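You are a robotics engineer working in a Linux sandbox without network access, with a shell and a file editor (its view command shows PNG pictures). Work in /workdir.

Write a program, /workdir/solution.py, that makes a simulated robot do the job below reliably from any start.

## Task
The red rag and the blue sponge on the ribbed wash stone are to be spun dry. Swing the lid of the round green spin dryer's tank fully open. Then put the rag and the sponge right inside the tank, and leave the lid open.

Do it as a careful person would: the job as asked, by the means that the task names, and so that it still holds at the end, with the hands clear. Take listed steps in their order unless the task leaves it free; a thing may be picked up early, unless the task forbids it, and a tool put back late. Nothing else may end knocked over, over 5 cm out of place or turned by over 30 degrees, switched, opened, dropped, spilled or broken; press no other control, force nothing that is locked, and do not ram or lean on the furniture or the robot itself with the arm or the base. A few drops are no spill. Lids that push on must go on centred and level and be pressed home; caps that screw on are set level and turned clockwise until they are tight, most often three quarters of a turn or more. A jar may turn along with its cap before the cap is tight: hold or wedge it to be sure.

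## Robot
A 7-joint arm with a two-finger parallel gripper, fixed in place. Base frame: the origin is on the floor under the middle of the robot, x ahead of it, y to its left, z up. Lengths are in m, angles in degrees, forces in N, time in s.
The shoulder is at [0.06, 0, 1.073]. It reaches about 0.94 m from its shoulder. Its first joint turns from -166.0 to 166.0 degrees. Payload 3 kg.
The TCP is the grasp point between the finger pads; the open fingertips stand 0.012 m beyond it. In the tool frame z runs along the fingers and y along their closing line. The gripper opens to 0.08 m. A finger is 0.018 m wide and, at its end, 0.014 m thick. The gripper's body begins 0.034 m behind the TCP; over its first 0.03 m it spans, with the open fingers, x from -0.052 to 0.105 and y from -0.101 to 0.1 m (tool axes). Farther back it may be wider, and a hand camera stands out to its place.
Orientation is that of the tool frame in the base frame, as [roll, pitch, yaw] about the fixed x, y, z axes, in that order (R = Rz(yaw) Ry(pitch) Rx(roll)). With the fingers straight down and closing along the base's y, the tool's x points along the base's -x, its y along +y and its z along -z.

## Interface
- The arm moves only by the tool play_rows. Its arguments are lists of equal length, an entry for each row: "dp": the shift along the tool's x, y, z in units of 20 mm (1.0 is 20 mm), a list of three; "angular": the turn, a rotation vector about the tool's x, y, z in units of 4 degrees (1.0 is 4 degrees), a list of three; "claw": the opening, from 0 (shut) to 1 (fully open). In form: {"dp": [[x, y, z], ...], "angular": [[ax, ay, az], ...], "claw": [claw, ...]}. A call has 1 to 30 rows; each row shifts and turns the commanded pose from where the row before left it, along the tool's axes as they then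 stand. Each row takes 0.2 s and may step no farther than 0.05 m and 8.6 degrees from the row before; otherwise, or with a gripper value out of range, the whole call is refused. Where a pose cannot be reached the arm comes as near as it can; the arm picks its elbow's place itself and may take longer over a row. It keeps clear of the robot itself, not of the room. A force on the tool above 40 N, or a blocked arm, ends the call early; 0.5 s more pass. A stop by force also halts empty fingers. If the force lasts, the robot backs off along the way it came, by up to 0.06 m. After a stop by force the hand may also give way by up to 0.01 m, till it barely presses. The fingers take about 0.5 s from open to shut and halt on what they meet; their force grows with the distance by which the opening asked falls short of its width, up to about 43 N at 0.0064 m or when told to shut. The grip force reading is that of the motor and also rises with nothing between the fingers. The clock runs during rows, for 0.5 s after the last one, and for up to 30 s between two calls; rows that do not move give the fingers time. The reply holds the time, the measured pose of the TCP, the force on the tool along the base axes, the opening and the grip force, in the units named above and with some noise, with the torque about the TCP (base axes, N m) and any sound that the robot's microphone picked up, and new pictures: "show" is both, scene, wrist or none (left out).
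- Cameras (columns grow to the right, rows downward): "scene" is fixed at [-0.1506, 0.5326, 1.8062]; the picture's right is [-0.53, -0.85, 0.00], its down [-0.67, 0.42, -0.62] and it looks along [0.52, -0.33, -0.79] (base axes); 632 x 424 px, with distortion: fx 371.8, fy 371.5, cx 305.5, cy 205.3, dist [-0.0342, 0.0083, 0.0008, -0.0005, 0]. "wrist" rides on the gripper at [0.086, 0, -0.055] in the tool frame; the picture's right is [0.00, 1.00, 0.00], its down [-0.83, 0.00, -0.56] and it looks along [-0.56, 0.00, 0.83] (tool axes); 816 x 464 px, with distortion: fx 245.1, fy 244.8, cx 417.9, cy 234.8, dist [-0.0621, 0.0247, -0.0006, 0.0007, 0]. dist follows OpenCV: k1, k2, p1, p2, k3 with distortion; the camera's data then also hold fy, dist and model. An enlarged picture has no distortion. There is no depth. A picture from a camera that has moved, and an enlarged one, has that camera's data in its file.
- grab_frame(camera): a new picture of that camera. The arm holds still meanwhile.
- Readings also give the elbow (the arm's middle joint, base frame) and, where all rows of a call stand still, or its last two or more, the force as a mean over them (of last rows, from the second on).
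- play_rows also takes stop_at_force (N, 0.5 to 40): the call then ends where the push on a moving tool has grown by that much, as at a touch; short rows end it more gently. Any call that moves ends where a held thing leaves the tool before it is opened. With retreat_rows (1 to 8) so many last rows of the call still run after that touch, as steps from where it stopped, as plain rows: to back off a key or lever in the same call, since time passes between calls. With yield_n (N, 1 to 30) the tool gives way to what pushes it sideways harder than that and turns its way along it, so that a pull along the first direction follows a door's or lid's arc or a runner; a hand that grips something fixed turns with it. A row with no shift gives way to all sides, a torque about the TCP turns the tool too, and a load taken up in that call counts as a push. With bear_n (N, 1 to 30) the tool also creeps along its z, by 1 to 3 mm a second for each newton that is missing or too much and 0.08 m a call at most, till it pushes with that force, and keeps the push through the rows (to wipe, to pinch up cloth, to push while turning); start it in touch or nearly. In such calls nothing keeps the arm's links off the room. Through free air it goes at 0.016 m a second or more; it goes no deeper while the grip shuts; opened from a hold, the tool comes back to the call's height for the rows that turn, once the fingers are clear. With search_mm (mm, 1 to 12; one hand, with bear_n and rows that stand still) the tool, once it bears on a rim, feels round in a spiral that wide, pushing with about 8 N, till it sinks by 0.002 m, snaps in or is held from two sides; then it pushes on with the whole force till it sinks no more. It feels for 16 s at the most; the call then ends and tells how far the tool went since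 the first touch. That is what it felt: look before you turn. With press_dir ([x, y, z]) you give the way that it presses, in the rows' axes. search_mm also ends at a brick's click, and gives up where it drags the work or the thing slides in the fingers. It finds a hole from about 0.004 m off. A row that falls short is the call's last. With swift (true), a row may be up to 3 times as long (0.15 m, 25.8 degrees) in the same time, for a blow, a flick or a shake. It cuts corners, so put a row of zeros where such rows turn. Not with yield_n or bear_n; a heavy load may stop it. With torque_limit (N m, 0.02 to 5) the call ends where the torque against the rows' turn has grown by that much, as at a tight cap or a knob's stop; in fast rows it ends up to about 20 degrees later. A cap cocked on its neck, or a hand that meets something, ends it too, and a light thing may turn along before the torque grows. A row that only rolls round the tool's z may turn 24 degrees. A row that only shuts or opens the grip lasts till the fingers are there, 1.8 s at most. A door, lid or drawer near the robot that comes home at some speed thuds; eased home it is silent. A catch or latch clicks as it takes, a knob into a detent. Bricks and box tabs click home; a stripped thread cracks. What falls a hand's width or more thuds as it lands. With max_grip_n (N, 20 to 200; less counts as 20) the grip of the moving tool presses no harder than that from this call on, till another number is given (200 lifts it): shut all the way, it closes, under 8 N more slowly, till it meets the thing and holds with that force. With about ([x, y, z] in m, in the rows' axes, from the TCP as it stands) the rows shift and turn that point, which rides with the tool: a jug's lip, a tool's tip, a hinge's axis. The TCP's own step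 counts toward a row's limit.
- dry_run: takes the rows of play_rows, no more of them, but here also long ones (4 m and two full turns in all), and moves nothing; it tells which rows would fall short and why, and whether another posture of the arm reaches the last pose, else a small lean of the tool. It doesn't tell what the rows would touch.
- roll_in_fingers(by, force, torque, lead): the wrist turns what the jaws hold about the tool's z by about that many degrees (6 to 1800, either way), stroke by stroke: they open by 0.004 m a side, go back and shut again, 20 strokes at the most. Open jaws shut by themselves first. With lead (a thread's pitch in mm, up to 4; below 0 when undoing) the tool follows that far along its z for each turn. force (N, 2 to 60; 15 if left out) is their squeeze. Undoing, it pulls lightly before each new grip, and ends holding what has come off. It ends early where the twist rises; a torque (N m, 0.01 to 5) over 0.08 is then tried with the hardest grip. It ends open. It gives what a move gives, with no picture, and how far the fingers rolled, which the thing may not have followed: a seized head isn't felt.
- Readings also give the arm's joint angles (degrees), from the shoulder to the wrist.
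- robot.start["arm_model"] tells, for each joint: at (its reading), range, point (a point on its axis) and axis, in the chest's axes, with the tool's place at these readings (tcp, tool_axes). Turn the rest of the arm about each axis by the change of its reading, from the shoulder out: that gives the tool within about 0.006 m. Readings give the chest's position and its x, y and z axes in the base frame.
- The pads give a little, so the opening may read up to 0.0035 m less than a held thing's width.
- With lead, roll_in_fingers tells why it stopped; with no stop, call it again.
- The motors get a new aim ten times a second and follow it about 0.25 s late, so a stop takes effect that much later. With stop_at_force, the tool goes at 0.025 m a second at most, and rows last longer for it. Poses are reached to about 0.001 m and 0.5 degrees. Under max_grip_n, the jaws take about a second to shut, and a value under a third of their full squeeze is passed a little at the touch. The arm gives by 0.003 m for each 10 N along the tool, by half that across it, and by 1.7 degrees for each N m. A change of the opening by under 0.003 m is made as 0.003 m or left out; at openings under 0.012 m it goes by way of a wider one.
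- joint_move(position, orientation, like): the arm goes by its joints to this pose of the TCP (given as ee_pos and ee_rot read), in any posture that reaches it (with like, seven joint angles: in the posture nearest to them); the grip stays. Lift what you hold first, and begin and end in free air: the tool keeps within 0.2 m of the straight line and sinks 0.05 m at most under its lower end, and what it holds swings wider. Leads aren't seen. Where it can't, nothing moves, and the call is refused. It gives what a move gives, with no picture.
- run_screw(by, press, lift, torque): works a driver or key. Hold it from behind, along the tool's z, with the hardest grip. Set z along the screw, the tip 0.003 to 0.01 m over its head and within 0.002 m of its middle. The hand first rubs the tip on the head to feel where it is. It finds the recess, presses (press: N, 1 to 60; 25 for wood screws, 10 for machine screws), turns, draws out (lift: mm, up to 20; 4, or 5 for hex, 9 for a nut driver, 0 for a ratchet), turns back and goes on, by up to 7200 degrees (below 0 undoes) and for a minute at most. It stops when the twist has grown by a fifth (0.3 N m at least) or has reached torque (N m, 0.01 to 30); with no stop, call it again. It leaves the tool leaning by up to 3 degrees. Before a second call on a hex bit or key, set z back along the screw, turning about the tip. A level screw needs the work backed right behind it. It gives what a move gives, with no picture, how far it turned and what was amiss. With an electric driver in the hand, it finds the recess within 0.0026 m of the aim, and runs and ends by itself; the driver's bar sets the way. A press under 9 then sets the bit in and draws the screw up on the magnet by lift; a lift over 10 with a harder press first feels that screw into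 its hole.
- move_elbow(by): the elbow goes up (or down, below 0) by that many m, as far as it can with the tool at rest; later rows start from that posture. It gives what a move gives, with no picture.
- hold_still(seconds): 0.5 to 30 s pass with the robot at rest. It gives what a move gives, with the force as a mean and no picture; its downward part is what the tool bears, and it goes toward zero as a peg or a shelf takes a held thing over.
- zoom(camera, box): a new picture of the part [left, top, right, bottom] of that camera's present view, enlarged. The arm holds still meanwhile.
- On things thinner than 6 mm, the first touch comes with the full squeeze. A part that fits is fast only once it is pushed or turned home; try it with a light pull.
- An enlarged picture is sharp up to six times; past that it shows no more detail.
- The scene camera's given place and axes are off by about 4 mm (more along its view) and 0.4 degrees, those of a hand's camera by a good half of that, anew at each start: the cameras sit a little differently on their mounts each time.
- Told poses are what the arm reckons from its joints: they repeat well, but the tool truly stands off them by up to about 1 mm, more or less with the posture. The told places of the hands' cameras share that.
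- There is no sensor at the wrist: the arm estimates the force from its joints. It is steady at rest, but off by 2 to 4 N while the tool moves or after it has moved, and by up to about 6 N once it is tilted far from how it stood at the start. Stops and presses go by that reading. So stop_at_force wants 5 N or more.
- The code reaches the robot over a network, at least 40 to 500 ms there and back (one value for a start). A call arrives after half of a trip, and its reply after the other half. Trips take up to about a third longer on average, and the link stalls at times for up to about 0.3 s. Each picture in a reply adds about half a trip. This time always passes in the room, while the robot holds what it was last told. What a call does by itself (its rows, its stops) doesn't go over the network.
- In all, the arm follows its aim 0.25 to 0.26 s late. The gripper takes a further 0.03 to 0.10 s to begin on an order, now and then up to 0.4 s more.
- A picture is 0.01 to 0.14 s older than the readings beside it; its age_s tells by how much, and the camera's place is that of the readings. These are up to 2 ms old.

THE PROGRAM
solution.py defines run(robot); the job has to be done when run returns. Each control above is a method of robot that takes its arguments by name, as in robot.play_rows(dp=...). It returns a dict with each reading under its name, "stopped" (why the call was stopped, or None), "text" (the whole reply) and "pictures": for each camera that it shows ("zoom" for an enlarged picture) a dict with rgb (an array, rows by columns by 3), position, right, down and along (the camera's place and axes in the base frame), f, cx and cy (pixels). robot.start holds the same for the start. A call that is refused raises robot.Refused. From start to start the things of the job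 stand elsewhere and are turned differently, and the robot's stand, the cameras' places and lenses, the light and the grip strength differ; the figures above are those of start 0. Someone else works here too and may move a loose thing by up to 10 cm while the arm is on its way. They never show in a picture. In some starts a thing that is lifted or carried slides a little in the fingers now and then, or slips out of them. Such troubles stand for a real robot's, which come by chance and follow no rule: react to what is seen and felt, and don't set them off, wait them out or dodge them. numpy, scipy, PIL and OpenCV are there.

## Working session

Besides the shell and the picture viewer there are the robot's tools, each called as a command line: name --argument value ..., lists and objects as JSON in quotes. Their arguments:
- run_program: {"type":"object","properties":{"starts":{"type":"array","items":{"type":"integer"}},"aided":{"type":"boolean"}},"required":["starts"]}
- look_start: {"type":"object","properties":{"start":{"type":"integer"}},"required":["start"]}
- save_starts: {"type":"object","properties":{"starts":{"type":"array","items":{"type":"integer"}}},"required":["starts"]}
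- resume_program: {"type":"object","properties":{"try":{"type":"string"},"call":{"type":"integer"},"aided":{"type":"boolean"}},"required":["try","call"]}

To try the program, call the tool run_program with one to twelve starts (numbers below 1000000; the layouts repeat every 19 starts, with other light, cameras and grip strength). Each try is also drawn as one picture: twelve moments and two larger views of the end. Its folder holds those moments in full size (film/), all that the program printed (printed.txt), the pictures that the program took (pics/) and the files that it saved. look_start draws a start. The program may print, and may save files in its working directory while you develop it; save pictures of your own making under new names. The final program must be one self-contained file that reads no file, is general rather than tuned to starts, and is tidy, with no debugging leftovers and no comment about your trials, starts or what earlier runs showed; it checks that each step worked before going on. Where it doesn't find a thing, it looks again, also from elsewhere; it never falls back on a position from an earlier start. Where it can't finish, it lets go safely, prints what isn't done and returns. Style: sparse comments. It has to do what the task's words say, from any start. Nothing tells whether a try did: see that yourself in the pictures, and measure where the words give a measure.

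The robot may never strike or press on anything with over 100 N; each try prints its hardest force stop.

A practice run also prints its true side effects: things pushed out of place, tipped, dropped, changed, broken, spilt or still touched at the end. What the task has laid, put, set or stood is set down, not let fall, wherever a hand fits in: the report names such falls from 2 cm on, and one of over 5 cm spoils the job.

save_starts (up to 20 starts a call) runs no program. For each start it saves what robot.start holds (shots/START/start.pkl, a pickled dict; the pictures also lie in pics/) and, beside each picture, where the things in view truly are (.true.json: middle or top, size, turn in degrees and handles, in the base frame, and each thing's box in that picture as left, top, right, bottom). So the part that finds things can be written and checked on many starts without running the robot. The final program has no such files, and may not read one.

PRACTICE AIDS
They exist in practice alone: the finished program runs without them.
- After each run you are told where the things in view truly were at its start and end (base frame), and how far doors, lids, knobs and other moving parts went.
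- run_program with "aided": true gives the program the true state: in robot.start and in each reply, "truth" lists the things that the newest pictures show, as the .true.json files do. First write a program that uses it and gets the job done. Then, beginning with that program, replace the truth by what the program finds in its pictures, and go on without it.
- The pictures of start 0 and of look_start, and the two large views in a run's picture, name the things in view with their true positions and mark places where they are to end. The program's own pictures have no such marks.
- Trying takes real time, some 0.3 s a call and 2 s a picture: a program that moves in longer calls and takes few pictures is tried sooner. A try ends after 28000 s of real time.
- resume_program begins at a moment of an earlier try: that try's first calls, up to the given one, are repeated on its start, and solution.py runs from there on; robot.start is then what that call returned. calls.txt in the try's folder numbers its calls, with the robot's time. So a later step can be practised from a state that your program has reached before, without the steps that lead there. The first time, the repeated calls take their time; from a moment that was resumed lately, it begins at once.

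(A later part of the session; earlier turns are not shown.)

```bash
cd /workdir; cat > w/geo.py <<'E'
import json,pickle,numpy as np,cv2
def load(i): return pickle.load(open(f'/workdir/shots/{i}/start.pkl','rb'))
def loadpic(path):
    p=json.load(open(path[:-4]+'.json')); p['rgb']=cv2.imread(path)[:,:,::-1].copy(); return p
def KD(p):
    K=np.array([[p['f'],0,p['cx']],[0,p.get('fy',p['f']),p['cy']],[0,0,1.]]);return K,np.array(p.get('dist',[0]*5),float)
def Rc(p): return np.array([p['right'],p['down'],p['along']],float)
def ray(p,uv):
    K,D=KD(p);n=cv2.undistortPoints(np.array(uv,float).reshape(-1,1,2),K,D).reshape(-1,2)
    d=np.c_[n,np.ones(len(n))]@Rc(p);return d/np.linalg.norm(d,axis=1,keepdims=True)
def proj(p,X):
    K,D=KD(p);c=(np.array(X,float).reshape(-1,3)-p['position'])@Rc(p).T
    return cv2.projectPoints(c,np.zeros(3),np.zeros(3),K,D)[0].reshape(-1,2)
def tri(obs):
    A=np.zeros((3,3));b=np.zeros(3)
    for p,uv in obs:
        d=ray(p,uv)[0];M=np.eye(3)-np.outer(d,d);A+=M;b+=M@p['position']
    X=np.linalg.solve(A,b);return X,[np.round(proj(p,X)[0]-uv,1).tolist() for p,uv in obs]
def onz(p,uv,z):
    d=ray(p,uv);o=np.array(p['position']);return o+d*((z-o[2])/d[:,2:3])
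E
cd w; python3 -c "
from geo import *
S={i:load(i)['pictures']['scene'] for i in range(19)}
W={i:load(i)['pictures']['wrist'] for i in range(19)}
u=np.array([.7071,.7071,0]);v=np.array([-.7071,.7071,0]);c=np.array([.684,.09,0])
def show(n,o):
    X,r=tri(o);print(n,X.round(3),'u %.3f v %.3f'%((X-c)@u,(X-c)@v),r)
show('box',[(S[0],(190,84)),(S[1],(1120-632,205)),(S[5],(1132-632,1012-848)),(S[13],(1138-632,187)),(S[14],(493,770-424)),(S[7],(805-632,67))])
show('cable at box',[(S[0],(197,109)),(S[1],(1112-632,238)),(S[5],(1119-632,1038-848)),(S[13],(1129-632,224)),(S[7],(808-632,93))])
show('stone back corner',[(S[0],(161,231)),(S[1],(1019-632,205)),(S[5],(993-632,1014-848)),(S[13],(1027-632,194)),(S[7],(745-632,241))])
show('stone front corner',[(S[0],(351,269)),(S[1],(833-632,247)),(S[5],(843-632,1112-848)),(S[13],(818-632,236)),(S[7],(1013-632,280))])
show('pipe end',[(S[0],(240,84)),(S[5],(1239-632,1166-848)),(S[7],(865-632,100)),(S[9],(879-632,530-424))])
show('pipe valve',[(S[0],(341,97)),(S[7],(992-632,110)),(S[9],(975-632,541-424)),(W[0],(291,283))])
show('cam post base',[(S[0],(426,403)),(S[14],(218,557-424)),(S[6],(458,352)),(S[15],(841-632,550-424))])
"
```

```text
box [0.891 0.304 1.135] u 0.298 v 0.005 [[0.8, 0.1], [-0.1, 2.2], [-5.1, -2.5], [0.0, 1.7], [1.6, 4.4], [-0.9, -3.3]]
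cable at box [0.896 0.303 1.05 ] u 0.301 v 0.001 [[-0.4, -3.2], [-0.2, 2.1], [-2.3, -3.3], [-0.0, 1.8], [0.6, 2.2]]
stone back corner [0.623 0.572 0.871] u 0.298 v 0.384 [[-0.6, -0.8], [-0.7, 4.6], [-3.0, -4.0], [-0.7, 2.2], [-2.0, -4.0]]
stone front corner [0.211 0.163 0.878] u -0.283 v 0.387 [[-1.8, -0.5], [-2.4, -2.3], [-2.0, 7.9], [1.5, -2.7], [-5.5, -0.1]]
pipe end [1.171 0.034 0.886] u 0.305 v -0.384 [[0.9, -1.1], [0.1, 0.1], [0.4, -1.0], [-1.2, 1.8]]
pipe valve [ 0.914 -0.317  0.858] u -0.126 v -0.451 [[1.7, -4.2], [0.1, 1.1], [-0.0, 0.3], [3.7, -2.5]]
cam post base [-0.168  0.175  0.747] u -0.542 v 0.662 [[1.5, 3.3], [-1.7, -0.6], [-0.4, -2.5], [2.9, 1.6]]
```

```bash
cd /workdir; cat > w/base.py <<'E'
import numpy as np, cv2, pickle
from scipy.spatial.transform import Rotation as Rot
UP=np.array([0,0,1.])
def unit(v): return np.asarray(v,float)/np.linalg.norm(v)
def frame(z,y):
    z=unit(z);y=unit(np.asarray(y,float)-np.dot(y,z)*z);return np.c_[np.cross(y,z),y,z]
def turn(axis,deg): return Rot.from_rotvec(unit(axis)*np.radians(deg)).as_matrix()
class Arm:
    def __init__(s,robot):
        s.robot=robot;s.claw=min(1,robot.start['gripper_width']/0.08);s.note(robot.start)
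    def note(s,r):
        s.r=r;s.p=np.array(r['ee_pos'],float);s.R=Rot.from_euler('xyz',r['ee_rot'],degrees=True).as_matrix();s.f=np.array(r['contact_force']);s.w=r['gripper_width'];return r
    def log(s,t=''):
        r=s.r;print(t,'t',r['clock'],'p',r['ee_pos'],'r',r['ee_rot'],'F',r['contact_force'],'T',r['ft_torque'],'w',r['gripper_width'],r['finger_force'],'q',r['joint angles'],'stop',r['stopped'])
    def rows(s,way,step=0.04,ang=7):
        p,R=s.p,s.R;dp=[];an=[]
        for q,Q in way:
            rv=Rot.from_matrix(R.T@Q).as_rotvec()
            n=max(1,int(np.ceil(max(np.linalg.norm(q-p)/step,np.degrees(np.linalg.norm(rv))/ang))))
            for i in range(n):
                Ri=R@Rot.from_rotvec(rv*i/n).as_matrix()
                dp.append((Ri.T@(q-p)/n/0.02).tolist());an.append((np.degrees(rv)/n/4).tolist())
            p,R=q,Q
        return dp,an
    def go(s,way,step=0.04,ang=7,claw=None,**kw):
        if claw is not None: s.claw=claw
        dp,an=s.rows(way,step,ang)
        for i in range(0,len(dp),30):
            s.note(s.robot.play_rows(dp=dp[i:i+30],angular=an[i:i+30],claw=[s.claw]*len(dp[i:i+30]),**kw))
            if s.r['stopped']: break
        return s.r
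    def to(s,p,R=None,**kw): return s.go([(np.array(p,float),s.R if R is None else R)],**kw)
    def grip(s,c,n=1,**kw):
        s.claw=c;return s.note(s.robot.play_rows(dp=[[0,0,0]]*n,angular=[[0,0,0]]*n,claw=[c]*n,**kw))
    def pic(s,c='wrist'):
        r=s.robot.grab_frame(camera=c);return r['pictures'][c]
def truth(r): return {t['name']:t for t in r.get('truth',[])}
E
cat > w/e1.py <<'E'
def run(robot):
    a=Arm(robot);print(type(robot.start['truth']));T=truth(robot.start);L=T['spin dryer lid']
    c=np.array(L['centre']);h=np.array(L['handles'][0]);pv=np.array(L['pivot']);u=unit((pv-c)*[1,1,0]);v=np.cross(UP,u)
    R0=frame(-UP,[0,1,0])
    a.to(c+[-0.1,0,0.33],R0,show='wrist');a.log('look');print(a.r['text'])
    R=frame(-UP,u)
    a.to(h+[0,0,0.12],R,show='both');a.log('above')
    r=robot.zoom(camera='wrist',box=[300,100,540,340]);print(r['text'],{k:v for k,v in r['pictures']['zoom'].items() if k!='rgb'})
    a.to(h+[0,0,0.0],R,claw=0.55,step=0.02,show='both');a.log('at')
    a.grip(0,show='both');a.log('grip')
    def arc(d): return pv+turn(v,d)@(h-pv)
    for d0,d1 in((0,10),(10,25)):
        a.go([(arc(d),R) for d in np.linspace(d0,d1,7)[1:]],show='both');a.log(f'arc {d1}');print(truth(a.r).get('spin dryer lid'))
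    a.note(robot.hold_still(seconds=1));a.log('hold');print(a.r['text'])
    a.go([(arc(d),R) for d in np.linspace(25,5,7)[1:]]);a.log('back')
    a.note(robot.hold_still(seconds=1));a.log('hold')
    a.grip(0.55,n=5,show='both');a.log('open');print(a.r['text']);print(truth(a.r).get('spin dryer lid'))
    a.to(a.p+[0,0,0.1],show='scene');print(truth(a.r).get('spin dryer lid'))
E
cat w/base.py w/e1.py > solution.py
```

```text
(no output)
```

run_program --starts '[5]' --aided true

```text
start 5: the program ran to its end; ended at 28 s after 12 calls; force stops 0; side effects: none; picture: runs/002_start5/film.png
truly, at the start (base frame, m): spin dryer lid middle [0.684, 0.09, 0.713], turned to -0.0 degrees (shut 0.0, open 92.0); sponge middle [0.212, 0.353, 0.825]; red rag middle [0.269, 0.554, 0.81], its own corners [[0.282, 0.379, 0.809], [0.439, 0.559, 0.811], [0.258, 0.72, 0.81], [0.101, 0.54, 0.812]], 100% lying open
truly, at the end (base frame, m): spin dryer lid middle [0.685, 0.091, 0.729], turned to 5.1 degrees (shut 0.0, open 92.0); sponge middle [0.212, 0.353, 0.825]; red rag middle [0.269, 0.554, 0.81], its own corners [[0.282, 0.379, 0.809], [0.439, 0.559, 0.811], [0.258, 0.72, 0.81], [0.101, 0.54, 0.812]], 100% lying open; spin dryer dial middle [0.52, -0.046, 0.63], turned to -0.0 degrees (shut 0.0, open 90.0)
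truly, parts that move: spin dryer lid turns from 0 (shut) to 92 (open) degrees: -0 at the start, -0 to 24.6 on the way, 5.1 at the end; spin dryer dial turns from 0 (shut) to 90 (open) degrees: -0 at the start, -0 to -0 on the way, -0 at the end
'axis': [-0.71, 0.71, 0.0], 'pivot': [0.813, 0.219, 0.712], 'now': 9.2, 'shut_open': [0.0, 92.0]}
arc 25 t 17.4 p [0.6213, 0.0257, 0.8894] r [-179.9, 0.1, 134.8] F [-3.3, -7.9, -3.9] T [-0.1, -0.18, -0.18] w 0.0138 22.9 q [43.4, 23.2, -41.0, 123.9, 23.2, 40.6, 32.0] stop None
{'name': 'spin dryer lid', 'centre': [0.696, 0.102, 0.788], 'handles': [[0.621, 0.027, 0.886]], 'moves': 'turns', 'axis': [-0.71, 0.71, 0.0], 'pivot': [0.813, 0.219, 0.712], 'now': 24.6, 'shut_open': [0.0, 92.0]}
hold t 19.6 p [0.6213, 0.0258, 0.8895] r [-179.9, 0.1, 134.8] F [-3.1, -7.7, -3.9] T [-0.16, -0.21, -0.18] w 0.0138 23.4 q [43.4, 23.2, -40.9, 123.9, 23.2, 40.6, 32.0] stop None
clock: 19.6
ee_pos: [0.6213, 0.0258, 0.8895]
ee_rot: [-179.9, 0.1, 134.8]
contact_force: [-3.1, -7.7, -3.9]
mean force: [-3.16, -7.74, -3.91]
ft_torque: [-0.16, -0.21, -0.18]
gripper_width: 0.0138
finger_force: 23.4
joint angles: [43.4, 23.2, -40.9, 123.9, 23.2, 40.6, 32.0]
elbow: [0.2288, 0.0862, 1.3389]
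chest position: [0.0001, -0.0, 1.0731]
chest axes: [[1.0, 0.0, 0.0], [0.0, 1.0, 0.0002], [0.0, -0.0002, 1.0]]
back t 21.6 p [0.5916, -0.0038, 0.7872] r [179.6, 0.1, 134.9] F [-4.2, -12.5, 2.7] T [0.21, -0.21, 0.17] w 0.0138 23.1 q [34.3, 32.7, -31.1, 127.9, 37.0, 27.9, 18.9] stop None
hold t 23.4 p [0.5913, -0.004, 0.7864] r [179.6, 0.1, 134.9] F [-4.4, -12.2, 3.3] T [0.16, -0.18, 0.17] w 0.0138 23.5 q [34.2, 32.7, -31.1, 127.9, 37.1, 27.8, 18.8] stop None
open t 25.9 p [0.5912, -0.0041, 0.7863] r [179.6, 0.1, 134.9] F [-1.5, -0.4, 0.6] T [0.11, -0.09, 0.09] w 0.0437 0.2 q [34.1, 32.7, -31.0, 128.0, 37.1, 27.8, 18.8] stop None
clock: 25.9
ee_pos: [0.5912, -0.0041, 0.7863]
ee_rot: [179.6, 0.1, 134.9]
contact_force: [-1.5, -0.4, 0.6]
mean force: [-1.72, -0.61, 0.54]
ft_torque: [0.11, -0.09, 0.09]
gripper_width: 0.0437
finger_force: 0.2
joint angles: [34.1, 32.7, -31.0, 128.0, 37.1, 27.8, 18.8]
elbow: [0.274, 0.094, 1.3008]
joints allow a turn about the tool's z of: [120.0, -290.0]
chest position: [0.0001, 0.0002, 1.0731]
chest axes: [[1.0, 0.0, 0.0], [0.0, 1.0, 0.0], [0.0, 0.0, 1.0]]
{'name': 'spin dryer lid', 'centre': [0.685, 0.091, 0.729], 'handles': [[0.591, -0.003, 0.785]], 'moves': 'turns', 'axis': [-0.71, 0.71, 0.0], 'pivot': [0.813, 0.219, 0.712], 'now': 5.1, 'shut_open': [0.0, 92.0]}
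{'name': 'spin dryer lid', 'centre': [0.685, 0.091, 0.729], 'handles': [[0.591, -0.003, 0.785]], 'moves': 'turns', 'axis': [-0.71, 0.71, 0.0], 'pivot': [0.813, 0.219, 0.712], 'now': 5.1, 'shut_open': [0.0, 92.0]}
```

```bash
cd /workdir; ls runs/002_start5 runs/002_start5/pics; head -c 3500 runs/002_start5/printed.txt; cat runs/002_start5/calls.txt | cut -c1-200
```

```text
runs/002_start5:
calls.txt
film
film.png
pics
printed.txt
solution.py

runs/002_start5/pics:
000_scene.json
000_scene.png
000_wrist.json
000_wrist.png
001_wrist.json
001_wrist.png
002_scene.json
002_scene.png
002_wrist.json
002_wrist.png
003_zoom.json
003_zoom.png
004_scene.json
004_scene.png
004_wrist.json
004_wrist.png
005_scene.json
005_scene.png
005_wrist.json
005_wrist.png
006_scene.json
006_scene.png
006_wrist.json
006_wrist.png
007_scene.json
007_scene.png
007_wrist.json
007_wrist.png
012_scene.json
012_scene.png
012_wrist.json
012_wrist.png
013_scene.json
013_scene.png
<class 'list'>
look t 4.5 p [0.5837, 0.0912, 1.0426] r [180.0, 0.0, -180.0] F [-0.8, -0.5, -0.4] T [-0.02, -0.08, -0.06] w 0.0801 0.0 q [50.4, -1.3, -40.4, 124.2, -1.0, 56.8, 10.6] stop None
clock: 4.5
ee_pos: [0.5837, 0.0912, 1.0426]
ee_rot: [180.0, 0.0, -180.0]
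contact_force: [-0.8, -0.5, -0.4]
ft_torque: [-0.02, -0.08, -0.06]
gripper_width: 0.0801
finger_force: 0.0
joint angles: [50.4, -1.3, -40.4, 124.2, -1.0, 56.8, 10.6]
elbow: [0.1372, 0.0092, 1.39]
joints allow a turn about the tool's z of: [100.0, -220.0]
chest position: [0.0001, 0.0002, 1.0731]
chest axes: [[1.0, 0.0, 0.0], [0.0, 1.0, 0.0], [0.0, 0.0, 1.0]]
above t 7.1 p [0.5866, -0.0075, 0.8767] r [180.0, -0.3, 135.0] F [0.1, -0.9, 0.5] T [0.12, 0.02, 0.04] w 0.0801 0.0 q [43.0, 20.0, -42.8, 131.2, 23.5, 36.4, 27.7] stop None
1.86 times; it has an f, cx and cy of its own {'position': array([0.5253, 0.0544, 0.932 ]), 'right': array([7.061e-01, 7.081e-01, 1.000e-04]), 'down': array([ 0.5868, -0.5853,  0.5595]), 'along': array([ 0.3963, -0.395 , -0.8288]), 'f': 456.2, 'cx': 404.2, 'cy': 258.1, 'age_s': 0.02}
at t 10.8 p [0.5885, -0.0074, 0.7573] r [180.0, 0.3, 135.1] F [-0.3, -1.0, -1.3] T [0.11, -0.04, -0.05] w 0.0439 0.0 q [30.8, 36.2, -27.1, 126.9, 39.1, 24.8, 16.9] stop None
grip t 12.5 p [0.5877, -0.0076, 0.7575] r [-179.9, 0.3, 135.0] F [-3.1, -1.6, -1.0] T [-0.03, 0.02, -0.08] w 0.0138 22.9 q [30.8, 36.2, -27.2, 127.0, 39.0, 24.8, 17.0] stop None
arc 10 t 14.9 p [0.5955, 0.0001, 0.8091] r [-179.9, 0.0, 134.9] F [-0.9, -4.8, -5.8] T [0.04, -0.02, 0.05] w 0.0138 23.1 q [36.9, 30.3, -34.2, 127.9, 33.6, 30.7, 21.8] stop None
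{'name': 'spin dryer lid', 'centre': [0.686, 0.092, 0.742], 'handles': [[0.595, 0.001, 0.808]], 'moves': 'turns', 'axis': [-0.71, 0.71, 0.0], 'pivot': [0.813, 0.219, 0.712], 'now': 9.2, 'shut_open': [0.0, 92.0]}
arc 25 t 17.4 p [0.6213, 0.0257, 0.8894] r [-179.9, 0.1, 134.8] F [-3.3, -7.9, -3.9] T [-0.1, -0.18, -0.18] w 0.0138 22.9 q [43.4, 23.2, -41.0, 123.9, 23.2, 40.6, 32.0] stop None
{'name': 'spin dryer lid', 'centre': [0.696, 0.102, 0.788], 'handles': [[0.621, 0.027, 0.886]], 'moves': 'turns', 'axis': [-0.71, 0.71, 0.0], 'pivot': [0.813, 0.219, 0.712], 'now': 24.6, 'shut_open': [0.0, 92.0]}
hold t 19.6 p [0.6213, 0.0258, 0.8895] r [-179.9, 0.1, 134.8] F [-3.1, -7.7, -3.9] T [-0.16, -0.21, -0.18] w 0.0138 23.4 q [43.4, 23.2, -40.9, 123.9, 23.2, 40.6, 32.0] stop None
clock: 19.6
ee_pos: [0.6213, 0.0258, 0.8895]
ee_rot: [-179.9, 0.1, 134.8]
contact_force: [-3.1, -7.7, -3.9]
mean force: [-3.16, -7.74, -3.91]
ft_torque: [-0.16, -0.21, -0.18]
gripper_width: 0.0138
finger_force: 23.4
joint angles: [43.4, 23.2, -40.9, 123.9, 23.2, 40.6, 32.0]
elbow: [0.2288, 0.0862, 1.3389]
chest position: [0.0001, -0.0, 1.0731]
chest axes: [[1.0, 0.0, 0.0], [0.0, 1.0, 0.0002], [0.0, -0.0002, 1.0]]
back t 21.6 p [0.5916, -0.0038, 0.7872] r [179.6, 0.1, 134.9] F [-4.2, -12.5, 2.7] T [0.21, -0.21, 0.17] w 0.0138 23.1 q [34.3, 32.7, -31.1, 127.9, 37.0, 27.9, 18.9] stop None
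hold t 23.4 p [0.5913, -0.004, 0.7864] r [179.6, 0.1, 134.9] F [-4.4, -12.2, 3.3] T [0.16, -0.18, 0.17] w 0.0138 23.5 q [34.2, 32.7, -31.1, 127.9, 37.1, 27.8, 18.8] stop None
open t 25.9 p [0.5912, -0.0041, 0.7863] r [179.6, 0.1, 134.9] F [-1.5, -0.4, 0.6] T [0.11, -0.09, 0.09] w 0.0437 0.2 q [34.1, 32.7, -31.0, 128.0, 37.1, 27.8, 18.8] stop None
clock: 25.9
ee_pos: [0.5912, -0.0041, 0.7863]
ee_rot: [179.6, 0.1, 134.9]
contact_force: [-1.5, -0.4, 0.6]
mean force: [-1.72, -0.61, 0.54]
ft_torque: [0.11, -0.09,1 4.5 s play_rows
2 7.1 s play_rows
3 7.8 s zoom
4 10.8 s play_rows
5 12.5 s play_rows
6 14.9 s play_rows
7 17.4 s play_rows
8 19.6 s hold_still
9 21.6 s play_rows
10 23.4 s hold_still
11 25.9 s play_rows
12 27.8 s play_rows
```

View /workdir/runs/002_start5/film.png

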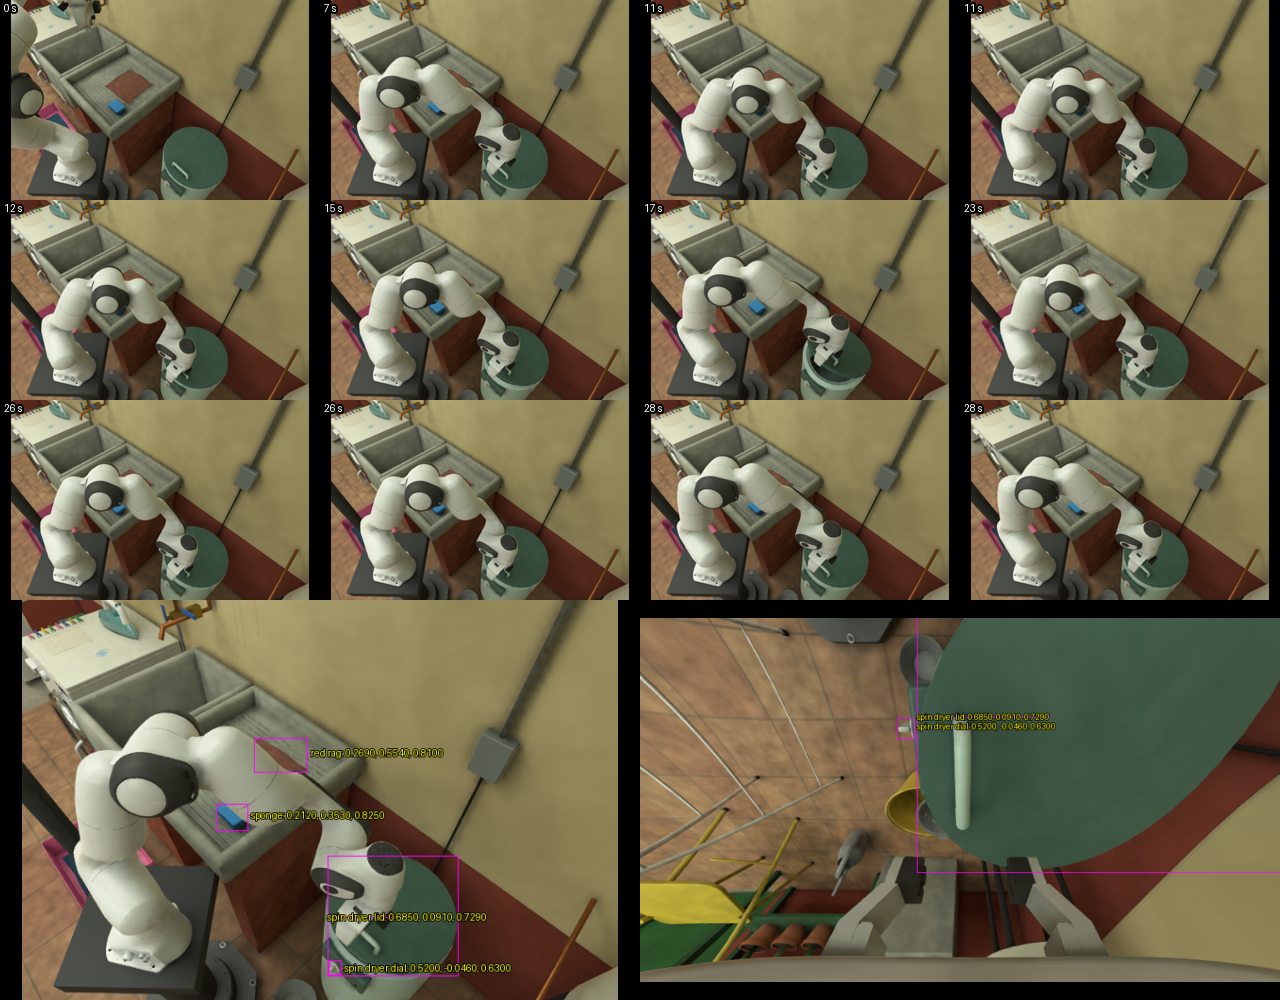

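```bash
cd /workdir; cat > w/mont.py <<'E'
import sys
from PIL import Image, ImageDraw
out,cols,scale=sys.argv[1],int(sys.argv[2]),float(sys.argv[3]);fs=sys.argv[4:]
ims=[Image.open(f).convert('RGB') for f in fs]
ims=[i.resize((int(i.width*scale),int(i.height*scale)),Image.LANCZOS) for i in ims]
W=max(i.width for i in ims);H=max(i.height for i in ims)
im=Image.new('RGB',(W*cols,H*((len(ims)+cols-1)//cols)))
for j,(p,f) in enumerate(zip(ims,fs)):
    ImageDraw.Draw(p).text((3,3),'/'.join(f.split('/')[-3:]).replace('pics/',''),fill=(255,255,0));im.paste(p,((j%cols)*W,(j//cols)*H))
im.save(out)
E
P=runs/002_start5/pics; python3 w/mont.py w/m.png 2 0.9 $P/001_wrist.png $P/002_wrist.png $P/007_wrist.png $P/007_scene.png
```

```text
(no output)
```

View /workdir/w/m.png

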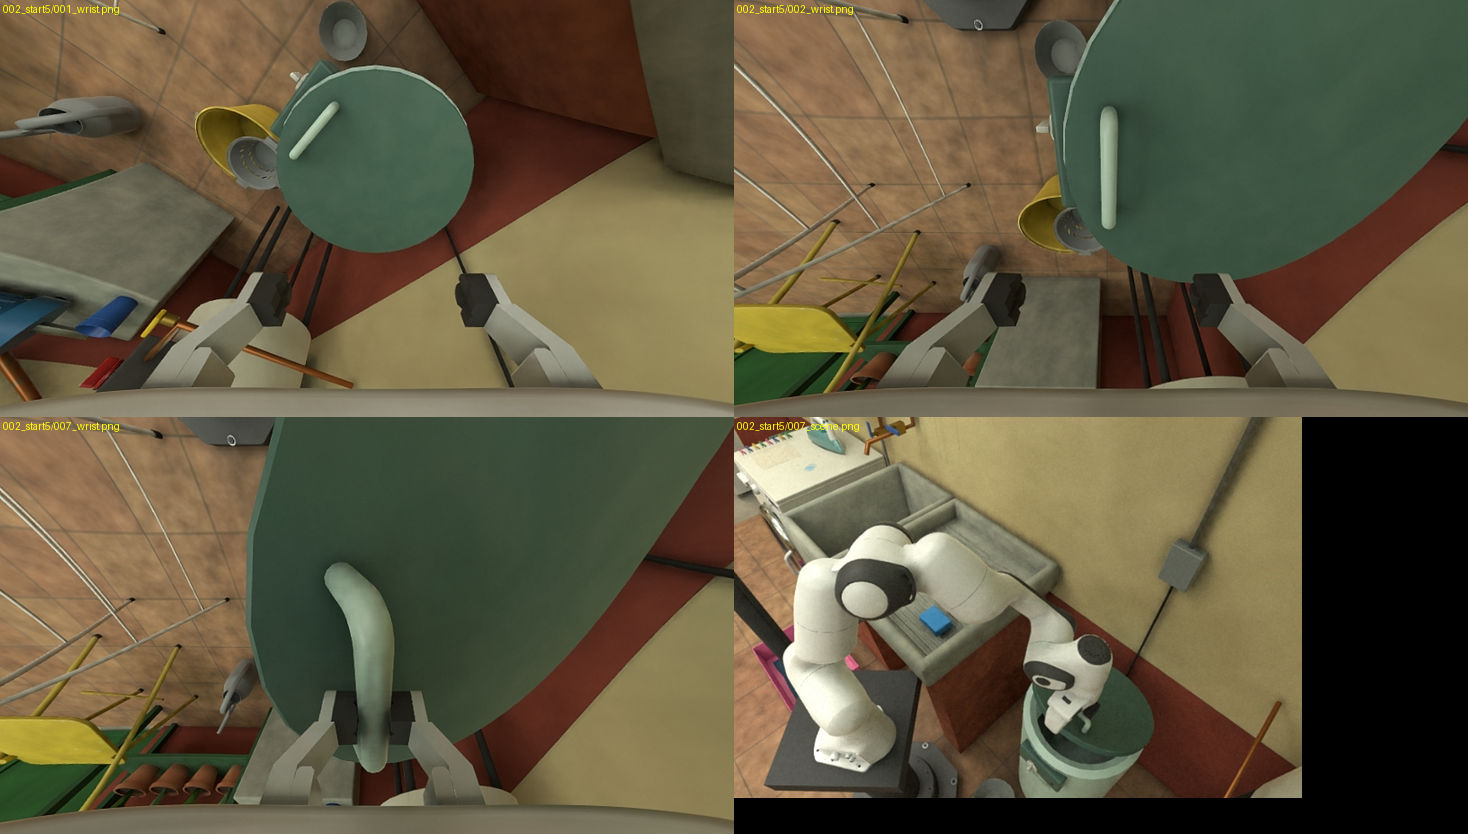

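```bash
cd /workdir; python3 - <<'E'
s=open('w/base.py').read()
s=s.replace("s.note(robot.start)\n","s.note(robot.start);s.cp,s.cR=s.p,s.R\n")
s=s.replace("p,R=s.p,s.R;dp=[]","p,R=s.cp,s.cR;dp=[]")
s=s.replace("""            if s.r['stopped']: break
        return s.r""","""            if s.r['stopped']: break
        s.cp,s.cR=way[-1]
        if s.r['stopped'] or 'yield_n' in kw or 'bear_n' in kw or np.linalg.norm(s.cp-s.p)>0.012: s.cp,s.cR=s.p,s.R
        return s.r""")
s=s.replace("s.R if R is None else R","s.cR if R is None else R")
s=s.replace("print(t,'t',r['clock'],'p',r['ee_pos'],'r',r['ee_rot'],'F',r['contact_force'],'T',r['ft_torque'],","print(t,'t',r['clock'],'p',r['ee_pos'],'e',np.round(1000*(s.p-s.cp),1),'r',r['ee_rot'],'F',r['contact_force'],")
open('w/base.py','w').write(s)
E
cat > w/e2.py <<'E'
def run(robot):
    a=Arm(robot);T=truth(robot.start);L=T['spin dryer lid']
    c=np.array(L['centre']);h=np.array(L['handles'][0]);pv=np.array(L['pivot']);u=unit((pv-c)*[1,1,0]);v=np.cross(UP,u)
    def now(): print('   lid',truth(a.r).get('spin dryer lid',{}).get('now'))
    R=frame(-UP,u)
    a.to(h+[0,0,0.12],R);a.log('above')
    a.to(h+[0,0,0.0],R,claw=0.5,step=0.02);a.log('at')
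    a.grip(0);a.log('grip')
    def arc(d,x=h): return pv+turn(v,d)@(x-pv)
    for d0,d1 in((0,25),(25,52)):
        a.go([(arc(d),R) for d in np.linspace(d0,d1,10)[1:]],yield_n=5,show='wrist');a.log(f'arc {d1}');now()
    a.grip(0.4,show='both');a.log('open');now()
    a.to(a.p+[0,0,0.06]);a.log('up')
    hd=unit(u+unit((pv-[0.06,0,0])*[1,1,0]))
    al=np.radians(35);z=hd*np.cos(al)-UP*np.sin(al)
    Rp=frame(z,np.cross(UP,hd))
    tip=pv-u*0.325-UP*0.005
    a.to(a.p-hd*0.15,R);a.log('back')
    a.to(arc(38,tip)-hd*0.1+UP*0.05,Rp,claw=0,show='both');a.log('pre');now()
    a.to(arc(42,tip)-z*0.012,Rp,show='both');a.log('under');now()
    for d0,d1 in((42,70),(70,86)):
        a.go([(arc(d,tip)-z*0.012,Rp) for d in np.linspace(d0,d1,10)[1:]],show='both');a.log(f'push {d1}');now()
    a.go([(arc(d,tip)-z*0.012,Rp) for d in np.linspace(86,100,6)[1:]],stop_at_force=8,show='both');a.log('home');now();print(a.r['text'])
    a.to(a.p-hd*0.08,show='wrist',claw=1);a.log('off');now()
    R0=frame(-UP,np.cross(UP,hd))
    a.to(c+UP*0.3-hd*0.03,R0,show='both');a.log('look');now()
    a.to(c+UP*0.15+hd*0.0,R0,show='both');a.log('look');now()
    a.to(c+UP*0.15-hd*0.1,R0,show='both');a.log('look');now()
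E
cat w/base.py w/e2.py > solution.py
```

```text
(no output)
```

run_program --starts '[5]' --aided true

```text
start 5: the program ran to its end; ended at 41 s after 17 calls; force stops 0; side effects: none; picture: runs/003_start5/film.png
truly, at the start (base frame, m): spin dryer lid middle [0.684, 0.09, 0.713], turned to -0.0 degrees (shut 0.0, open 92.0); sponge middle [0.212, 0.353, 0.825]; red rag middle [0.269, 0.554, 0.81], its own corners [[0.282, 0.379, 0.809], [0.439, 0.559, 0.811], [0.258, 0.72, 0.81], [0.101, 0.54, 0.812]], 100% lying open
truly, at the end (base frame, m): spin dryer lid middle [0.818, 0.224, 0.894], turned to 92.0 degrees (shut 0.0, open 92.0); sponge middle [0.212, 0.353, 0.825]; spin dryer drum top [0.686, 0.092, 0.462], turned -45.0 degrees; red rag middle [0.269, 0.554, 0.81], its own corners [[0.282, 0.379, 0.809], [0.439, 0.559, 0.811], [0.258, 0.72, 0.81], [0.101, 0.54, 0.812]], 100% lying open; spin dryer dial middle [0.52, -0.046, 0.63], turned to -0.0 degrees (shut 0.0, open 90.0)
truly, parts that move: spin dryer lid turns from 0 (shut) to 92 (open) degrees: -0 at the start, -0 to 92 on the way, 92 at the end; spin dryer dial turns from 0 (shut) to 90 (open) degrees: -0 at the start, -0 to -0 on the way, -0 at the end; water heater gas valve turns from 0 (shut) to 90 (open) degrees: -0 at the start, -0 to -0 on the way, -0 at the end
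, 0.1] w 0.032 0.2 q [41.7, -8.3, -37.0, 127.9, -5.4, 58.7, 52.1] stop None
pre t 22.2 p [0.5432, -0.0122, 0.96] e [-0.5  3.   1.9] r [179.4, 55.3, -149.3] F [-0.6, 0.8, 2.2] w 0.0 17.7 q [83.5, -37.8, -105.6, 158.9, -37.1, -21.8, -28.0] stop None
   lid 51.4
under t 24.1 p [0.6309, 0.0455, 0.9345] e [-0.5  4.7  1.9] r [179.1, 55.3, -149.5] F [0.3, -0.1, -2.5] w 0.0 18.5 q [114.9, -39.6, -120.5, 144.7, -22.0, -25.9, -31.9] stop None
   lid 51.4
push 70 t 27.1 p [0.7212, 0.1362, 1.0251] e [-1.4  4.1  2.5] r [179.4, 55.1, -149.3] F [-2.0, -1.6, -4.6] w 0.0 18.2 q [132.9, -31.8, -121.1, 127.7, -8.8, -14.3, -26.2] stop None
   lid 73.0
push 86 t 30.1 p [0.7827, 0.1985, 1.0453] e [-2.3  4.1  2.6] r [179.2, 55.2, -149.6] F [-1.3, -3.0, -2.7] w 0.0 18.0 q [154.9, -33.3, -135.7, 111.6, -2.7, -8.4, -25.0] stop None
   lid 88.5
home t 32.6 p [0.7975, 0.2139, 1.0469] e [0. 0. 0.] r [179.3, 55.2, -149.3] F [-5.2, -2.8, 0.3] w 0.0 18.0 q [159.9, -34.8, -139.4, 107.1, -2.1, -6.9, -24.5] stop stopped in row 2: the force on the tool changed by as much as was asked; the commanded pose now lies on the row's line, as far along as the tool got
   lid 92.0
clock: 32.6
ee_pos: [0.7975, 0.2139, 1.0469]
ee_rot: [179.3, 55.2, -149.3]
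contact_force: [-5.2, -2.8, 0.3]
ft_torque: [-0.05, -0.28, -0.13]
gripper_width: 0.0
finger_force: 18.0
joint angles: [159.9, -34.8, -139.4, 107.1, -2.1, -6.9, -24.5]
elbow: [0.296, -0.029, 1.2969]
joints allow a turn about the tool's z of: [170.0, -240.0]
chest position: [-0.0, 0.0002, 1.0731]
chest axes: [[1.0, 0.0, 0.0001], [0.0, 1.0, 0.0001], [-0.0001, -0.0001, 1.0]]
stopped in row 2: the force on the tool changed by as much as was asked; the commanded pose now lies on the row's line, as far along as the tool got
off t 34.4 p [0.7294, 0.1747, 1.0467] e [ 0.8  1.5 -0.2] r [179.0, 55.1, -149.8] F [0.5, -0.7, 1.0] w 0.0801 0.0 q [140.8, -28.5, -124.5, 124.4, -4.5, -12.5, -24.3] stop None
   lid 92.0
look t 37.0 p [0.6578, 0.0751, 1.0128] e [-0.4  0.4 -0.2] r [-179.9, 0.2, -149.5] F [-0.4, 1.1, 1.3] w 0.0801 0.0 q [140.0, -19.0, -129.0, 110.8, -17.4, 58.0, -11.7] stop None
   lid 92.0
look t 39.1 p [0.6841, 0.0906, 0.8629] e [ 0.1  0.6 -0.1] r [-180.0, -0.1, -149.5] F [0.2, 0.0, -1.3] w 0.0801 0.1 q [144.6, -42.4, -131.8, 106.8, -41.0, 50.1, 2.9] stop None
   lid 92.0
look t 40.9 p [0.5973, 0.0397, 0.863] e [-0.6  0.6  0. ] r [-179.9, 0.1, -149.5] F [-0.5, 0.7, -1.2] w 0.0801 0.0 q [129.4, -30.4, -126.2, 127.5, -39.2, 40.3, 0.4] stop None
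   lid 92.0
```

```bash
cd /workdir; head -12 runs/003_start5/printed.txt; ls runs/003_start5/pics | grep png | tr '\n' ' '; P=runs/003_start5/pics; python3 w/mont.py w/m.png 2 0.85 $P/006_wrist.png $P/009_wrist.png $P/010_wrist.png $P/013_wrist.png $P/015_wrist.png $P/016_wrist.png
```

```text
above t 4.6 p [0.587, -0.0069, 0.8762] e [ 0.   0.1 -0.8] r [-179.9, -0.1, 135.0] F [-0.5, -0.1, -1.6] w 0.0801 0.0 q [36.2, 18.1, -36.0, 131.5, 18.4, 35.2, 31.4] stop None
at t 6.7 p [0.5869, -0.0059, 0.7561] e [-0.1  1.1 -0.9] r [-179.9, -0.1, 135.0] F [-0.1, -0.7, 0.6] w 0.04 0.1 q [26.9, 35.1, -23.5, 127.5, 34.7, 23.7, 20.0] stop None
grip t 8.0 p [0.5866, -0.0066, 0.7562] e [-0.4  0.4 -0.8] r [-179.9, 0.0, 135.0] F [-0.9, -0.1, 0.2] w 0.0138 23.3 q [26.9, 35.1, -23.5, 127.5, 34.6, 23.7, 19.9] stop None
arc 25 t 10.7 p [0.6189, 0.0257, 0.8856] e [0. 0. 0.] r [-178.6, -0.2, 134.4] F [-7.7, -5.8, -1.5] w 0.0138 23.2 q [38.1, 22.2, -35.5, 123.8, 18.4, 40.6, 35.8] stop None
   lid 24.0
arc 52 t 13.5 p [0.6958, 0.1028, 0.9953] e [0. 0. 0.] r [178.2, 2.1, 134.5] F [-0.3, -3.6, -5.7] w 0.0138 22.8 q [40.4, 22.8, -34.6, 104.5, 14.9, 54.6, 45.3] stop None
   lid 51.4
open t 15.2 p [0.696, 0.1029, 0.9955] e [0.2 0.1 0.2] r [178.2, 2.1, 134.5] F [-1.9, 1.4, -0.3] w 0.032 0.0 q [40.3, 22.8, -34.5, 104.4, 14.9, 54.6, 45.3] stop None
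   lid 51.4
up t 16.8 p [0.6943, 0.1068, 1.0584] e [-1.7  3.9  2.9] r [177.9, 1.7, 135.0] F [0.2, -1.2, -0.7] w 0.032 0.0 q [40.8, 18.6, -35.1, 100.2, 11.9, 62.2, 47.0] stop None
back t 18.5 p [0.564, 0.0327, 1.0607] e [-1.2  2.3  2.3] r [179.6, -0.2, 135.7] F [-1.3, -1.5, 0.1] w 0.032 0.2 q [41.7, -8.3, -37.0, 127.9, -5.4, 58.7, 52.1] stop None
pre t 22.2 p [0.5432, -0.0122, 0.96] e [-0.5  3.   1.9] r [179.4, 55.3, -149.3] F [-0.6, 0.8, 2.2] w 0.0 17.7 q [83.5, -37.8, -105.6, 158.9, -37.1, -21.8, -28.0] stop None
000_scene.png 000_wrist.png 005_wrist.png 006_wrist.png 008_scene.png 008_wrist.png 011_scene.png 011_wrist.png 012_scene.png 012_wrist.png 013_scene.png 013_wrist.png 014_scene.png 014_wrist.png 015_scene.png 015_wrist.png 016_wrist.png 017_scene.png 017_wrist.png 018_scene.png 018_wrist.png 019_scene.png 019_wrist.png Traceback (most recent call last):
  File "/workdir/w/mont.py", line 4, in <module>
    ims=[Image.open(f).convert('RGB') for f in fs]
         ~~~~~~~~~~^^^
    fp = builtins.open(filename, "rb")
FileNotFoundError: [Errno 2] No such file or directory: 'runs/003_start5/pics/009_wrist.png'
```

View /workdir/runs/003_start5/film.png

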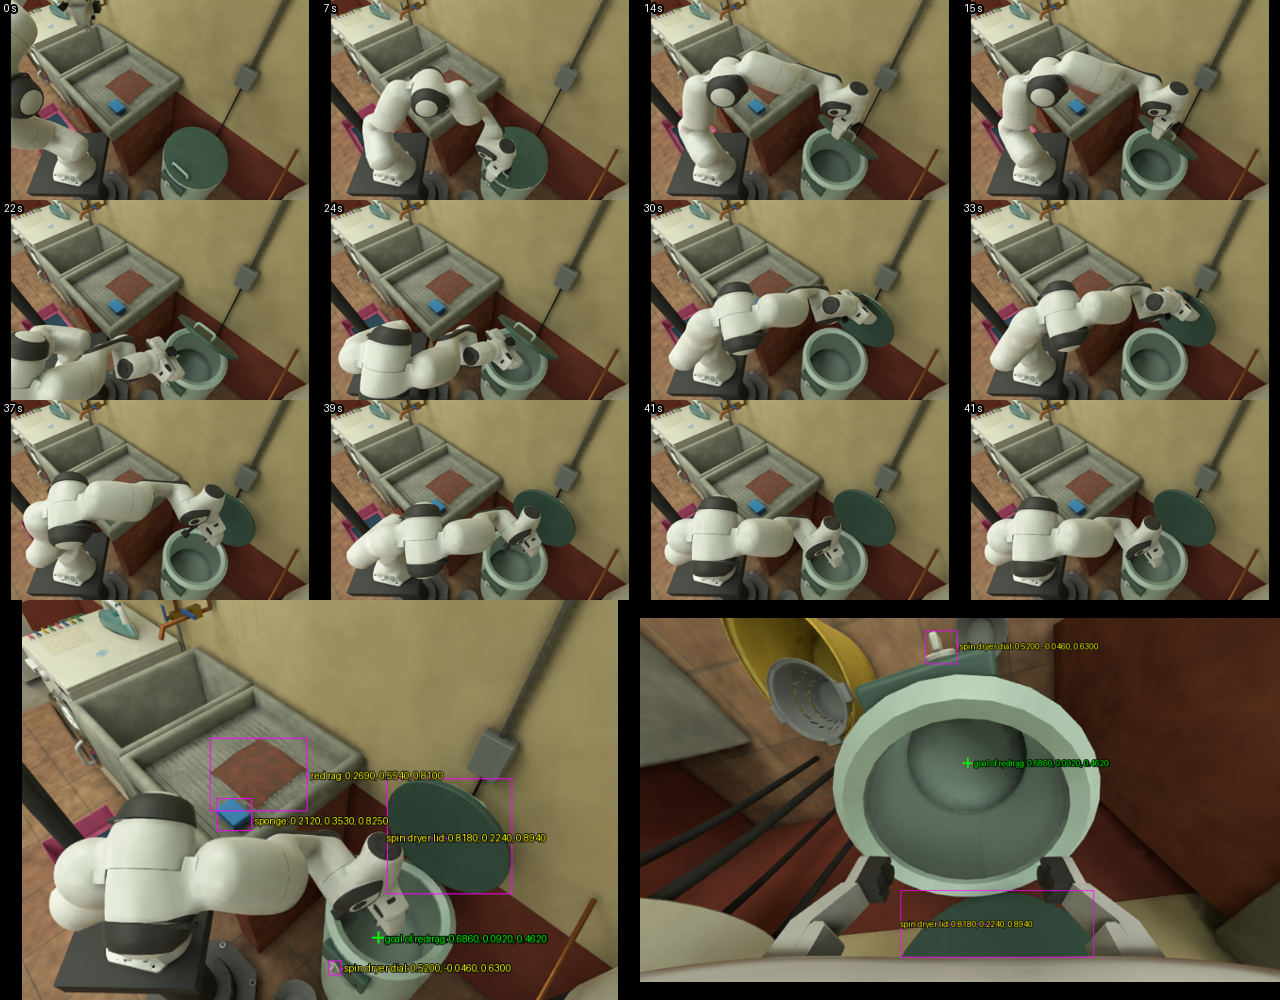

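View /workdir/w/m.png

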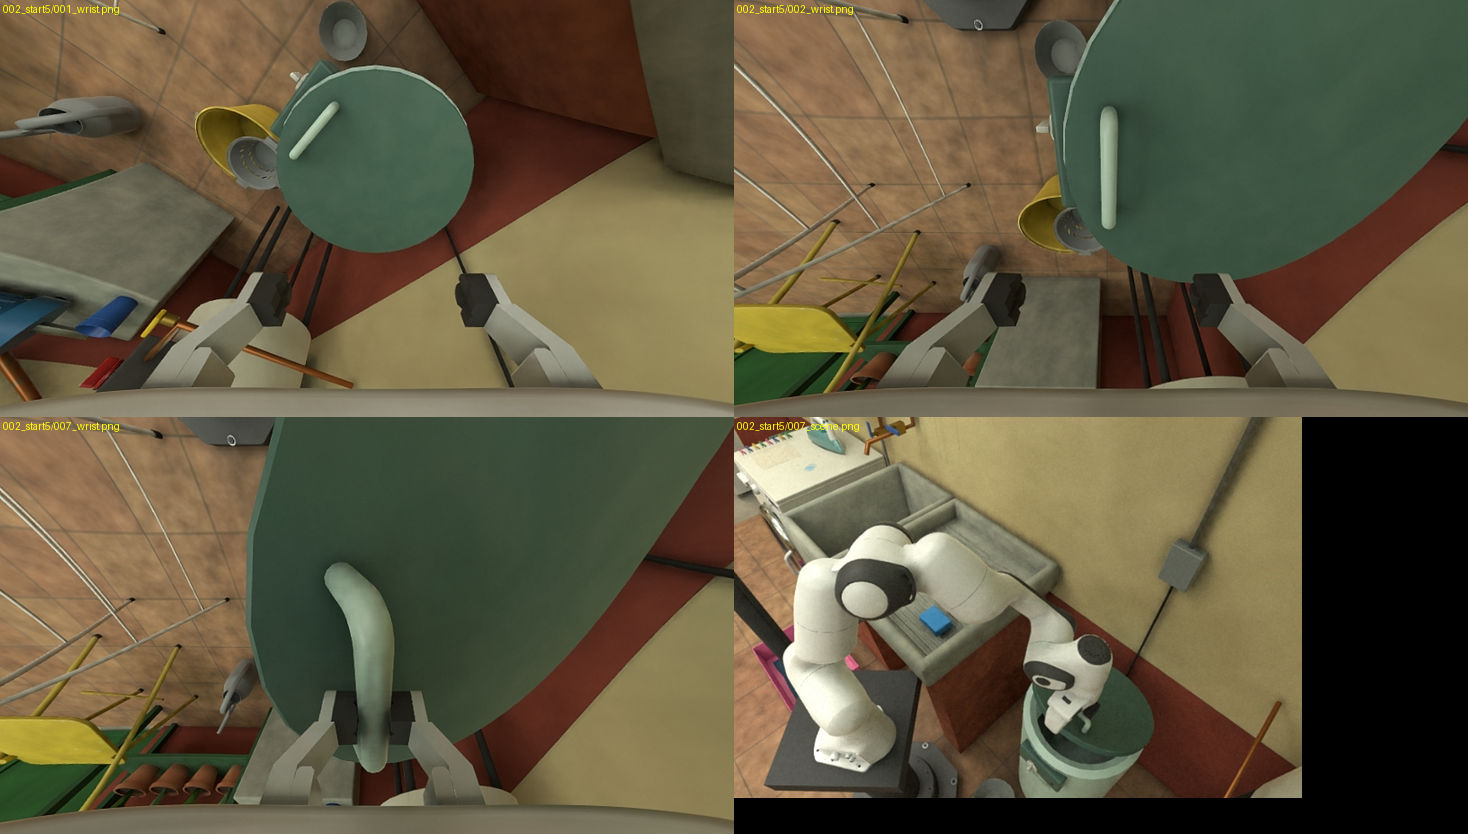

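```bash
cd /workdir; P=runs/003_start5/pics; python3 w/mont.py w/m.png 2 1 $P/011_wrist.png $P/015_wrist.png $P/017_wrist.png $P/018_wrist.png
```

```text
(no output)
```

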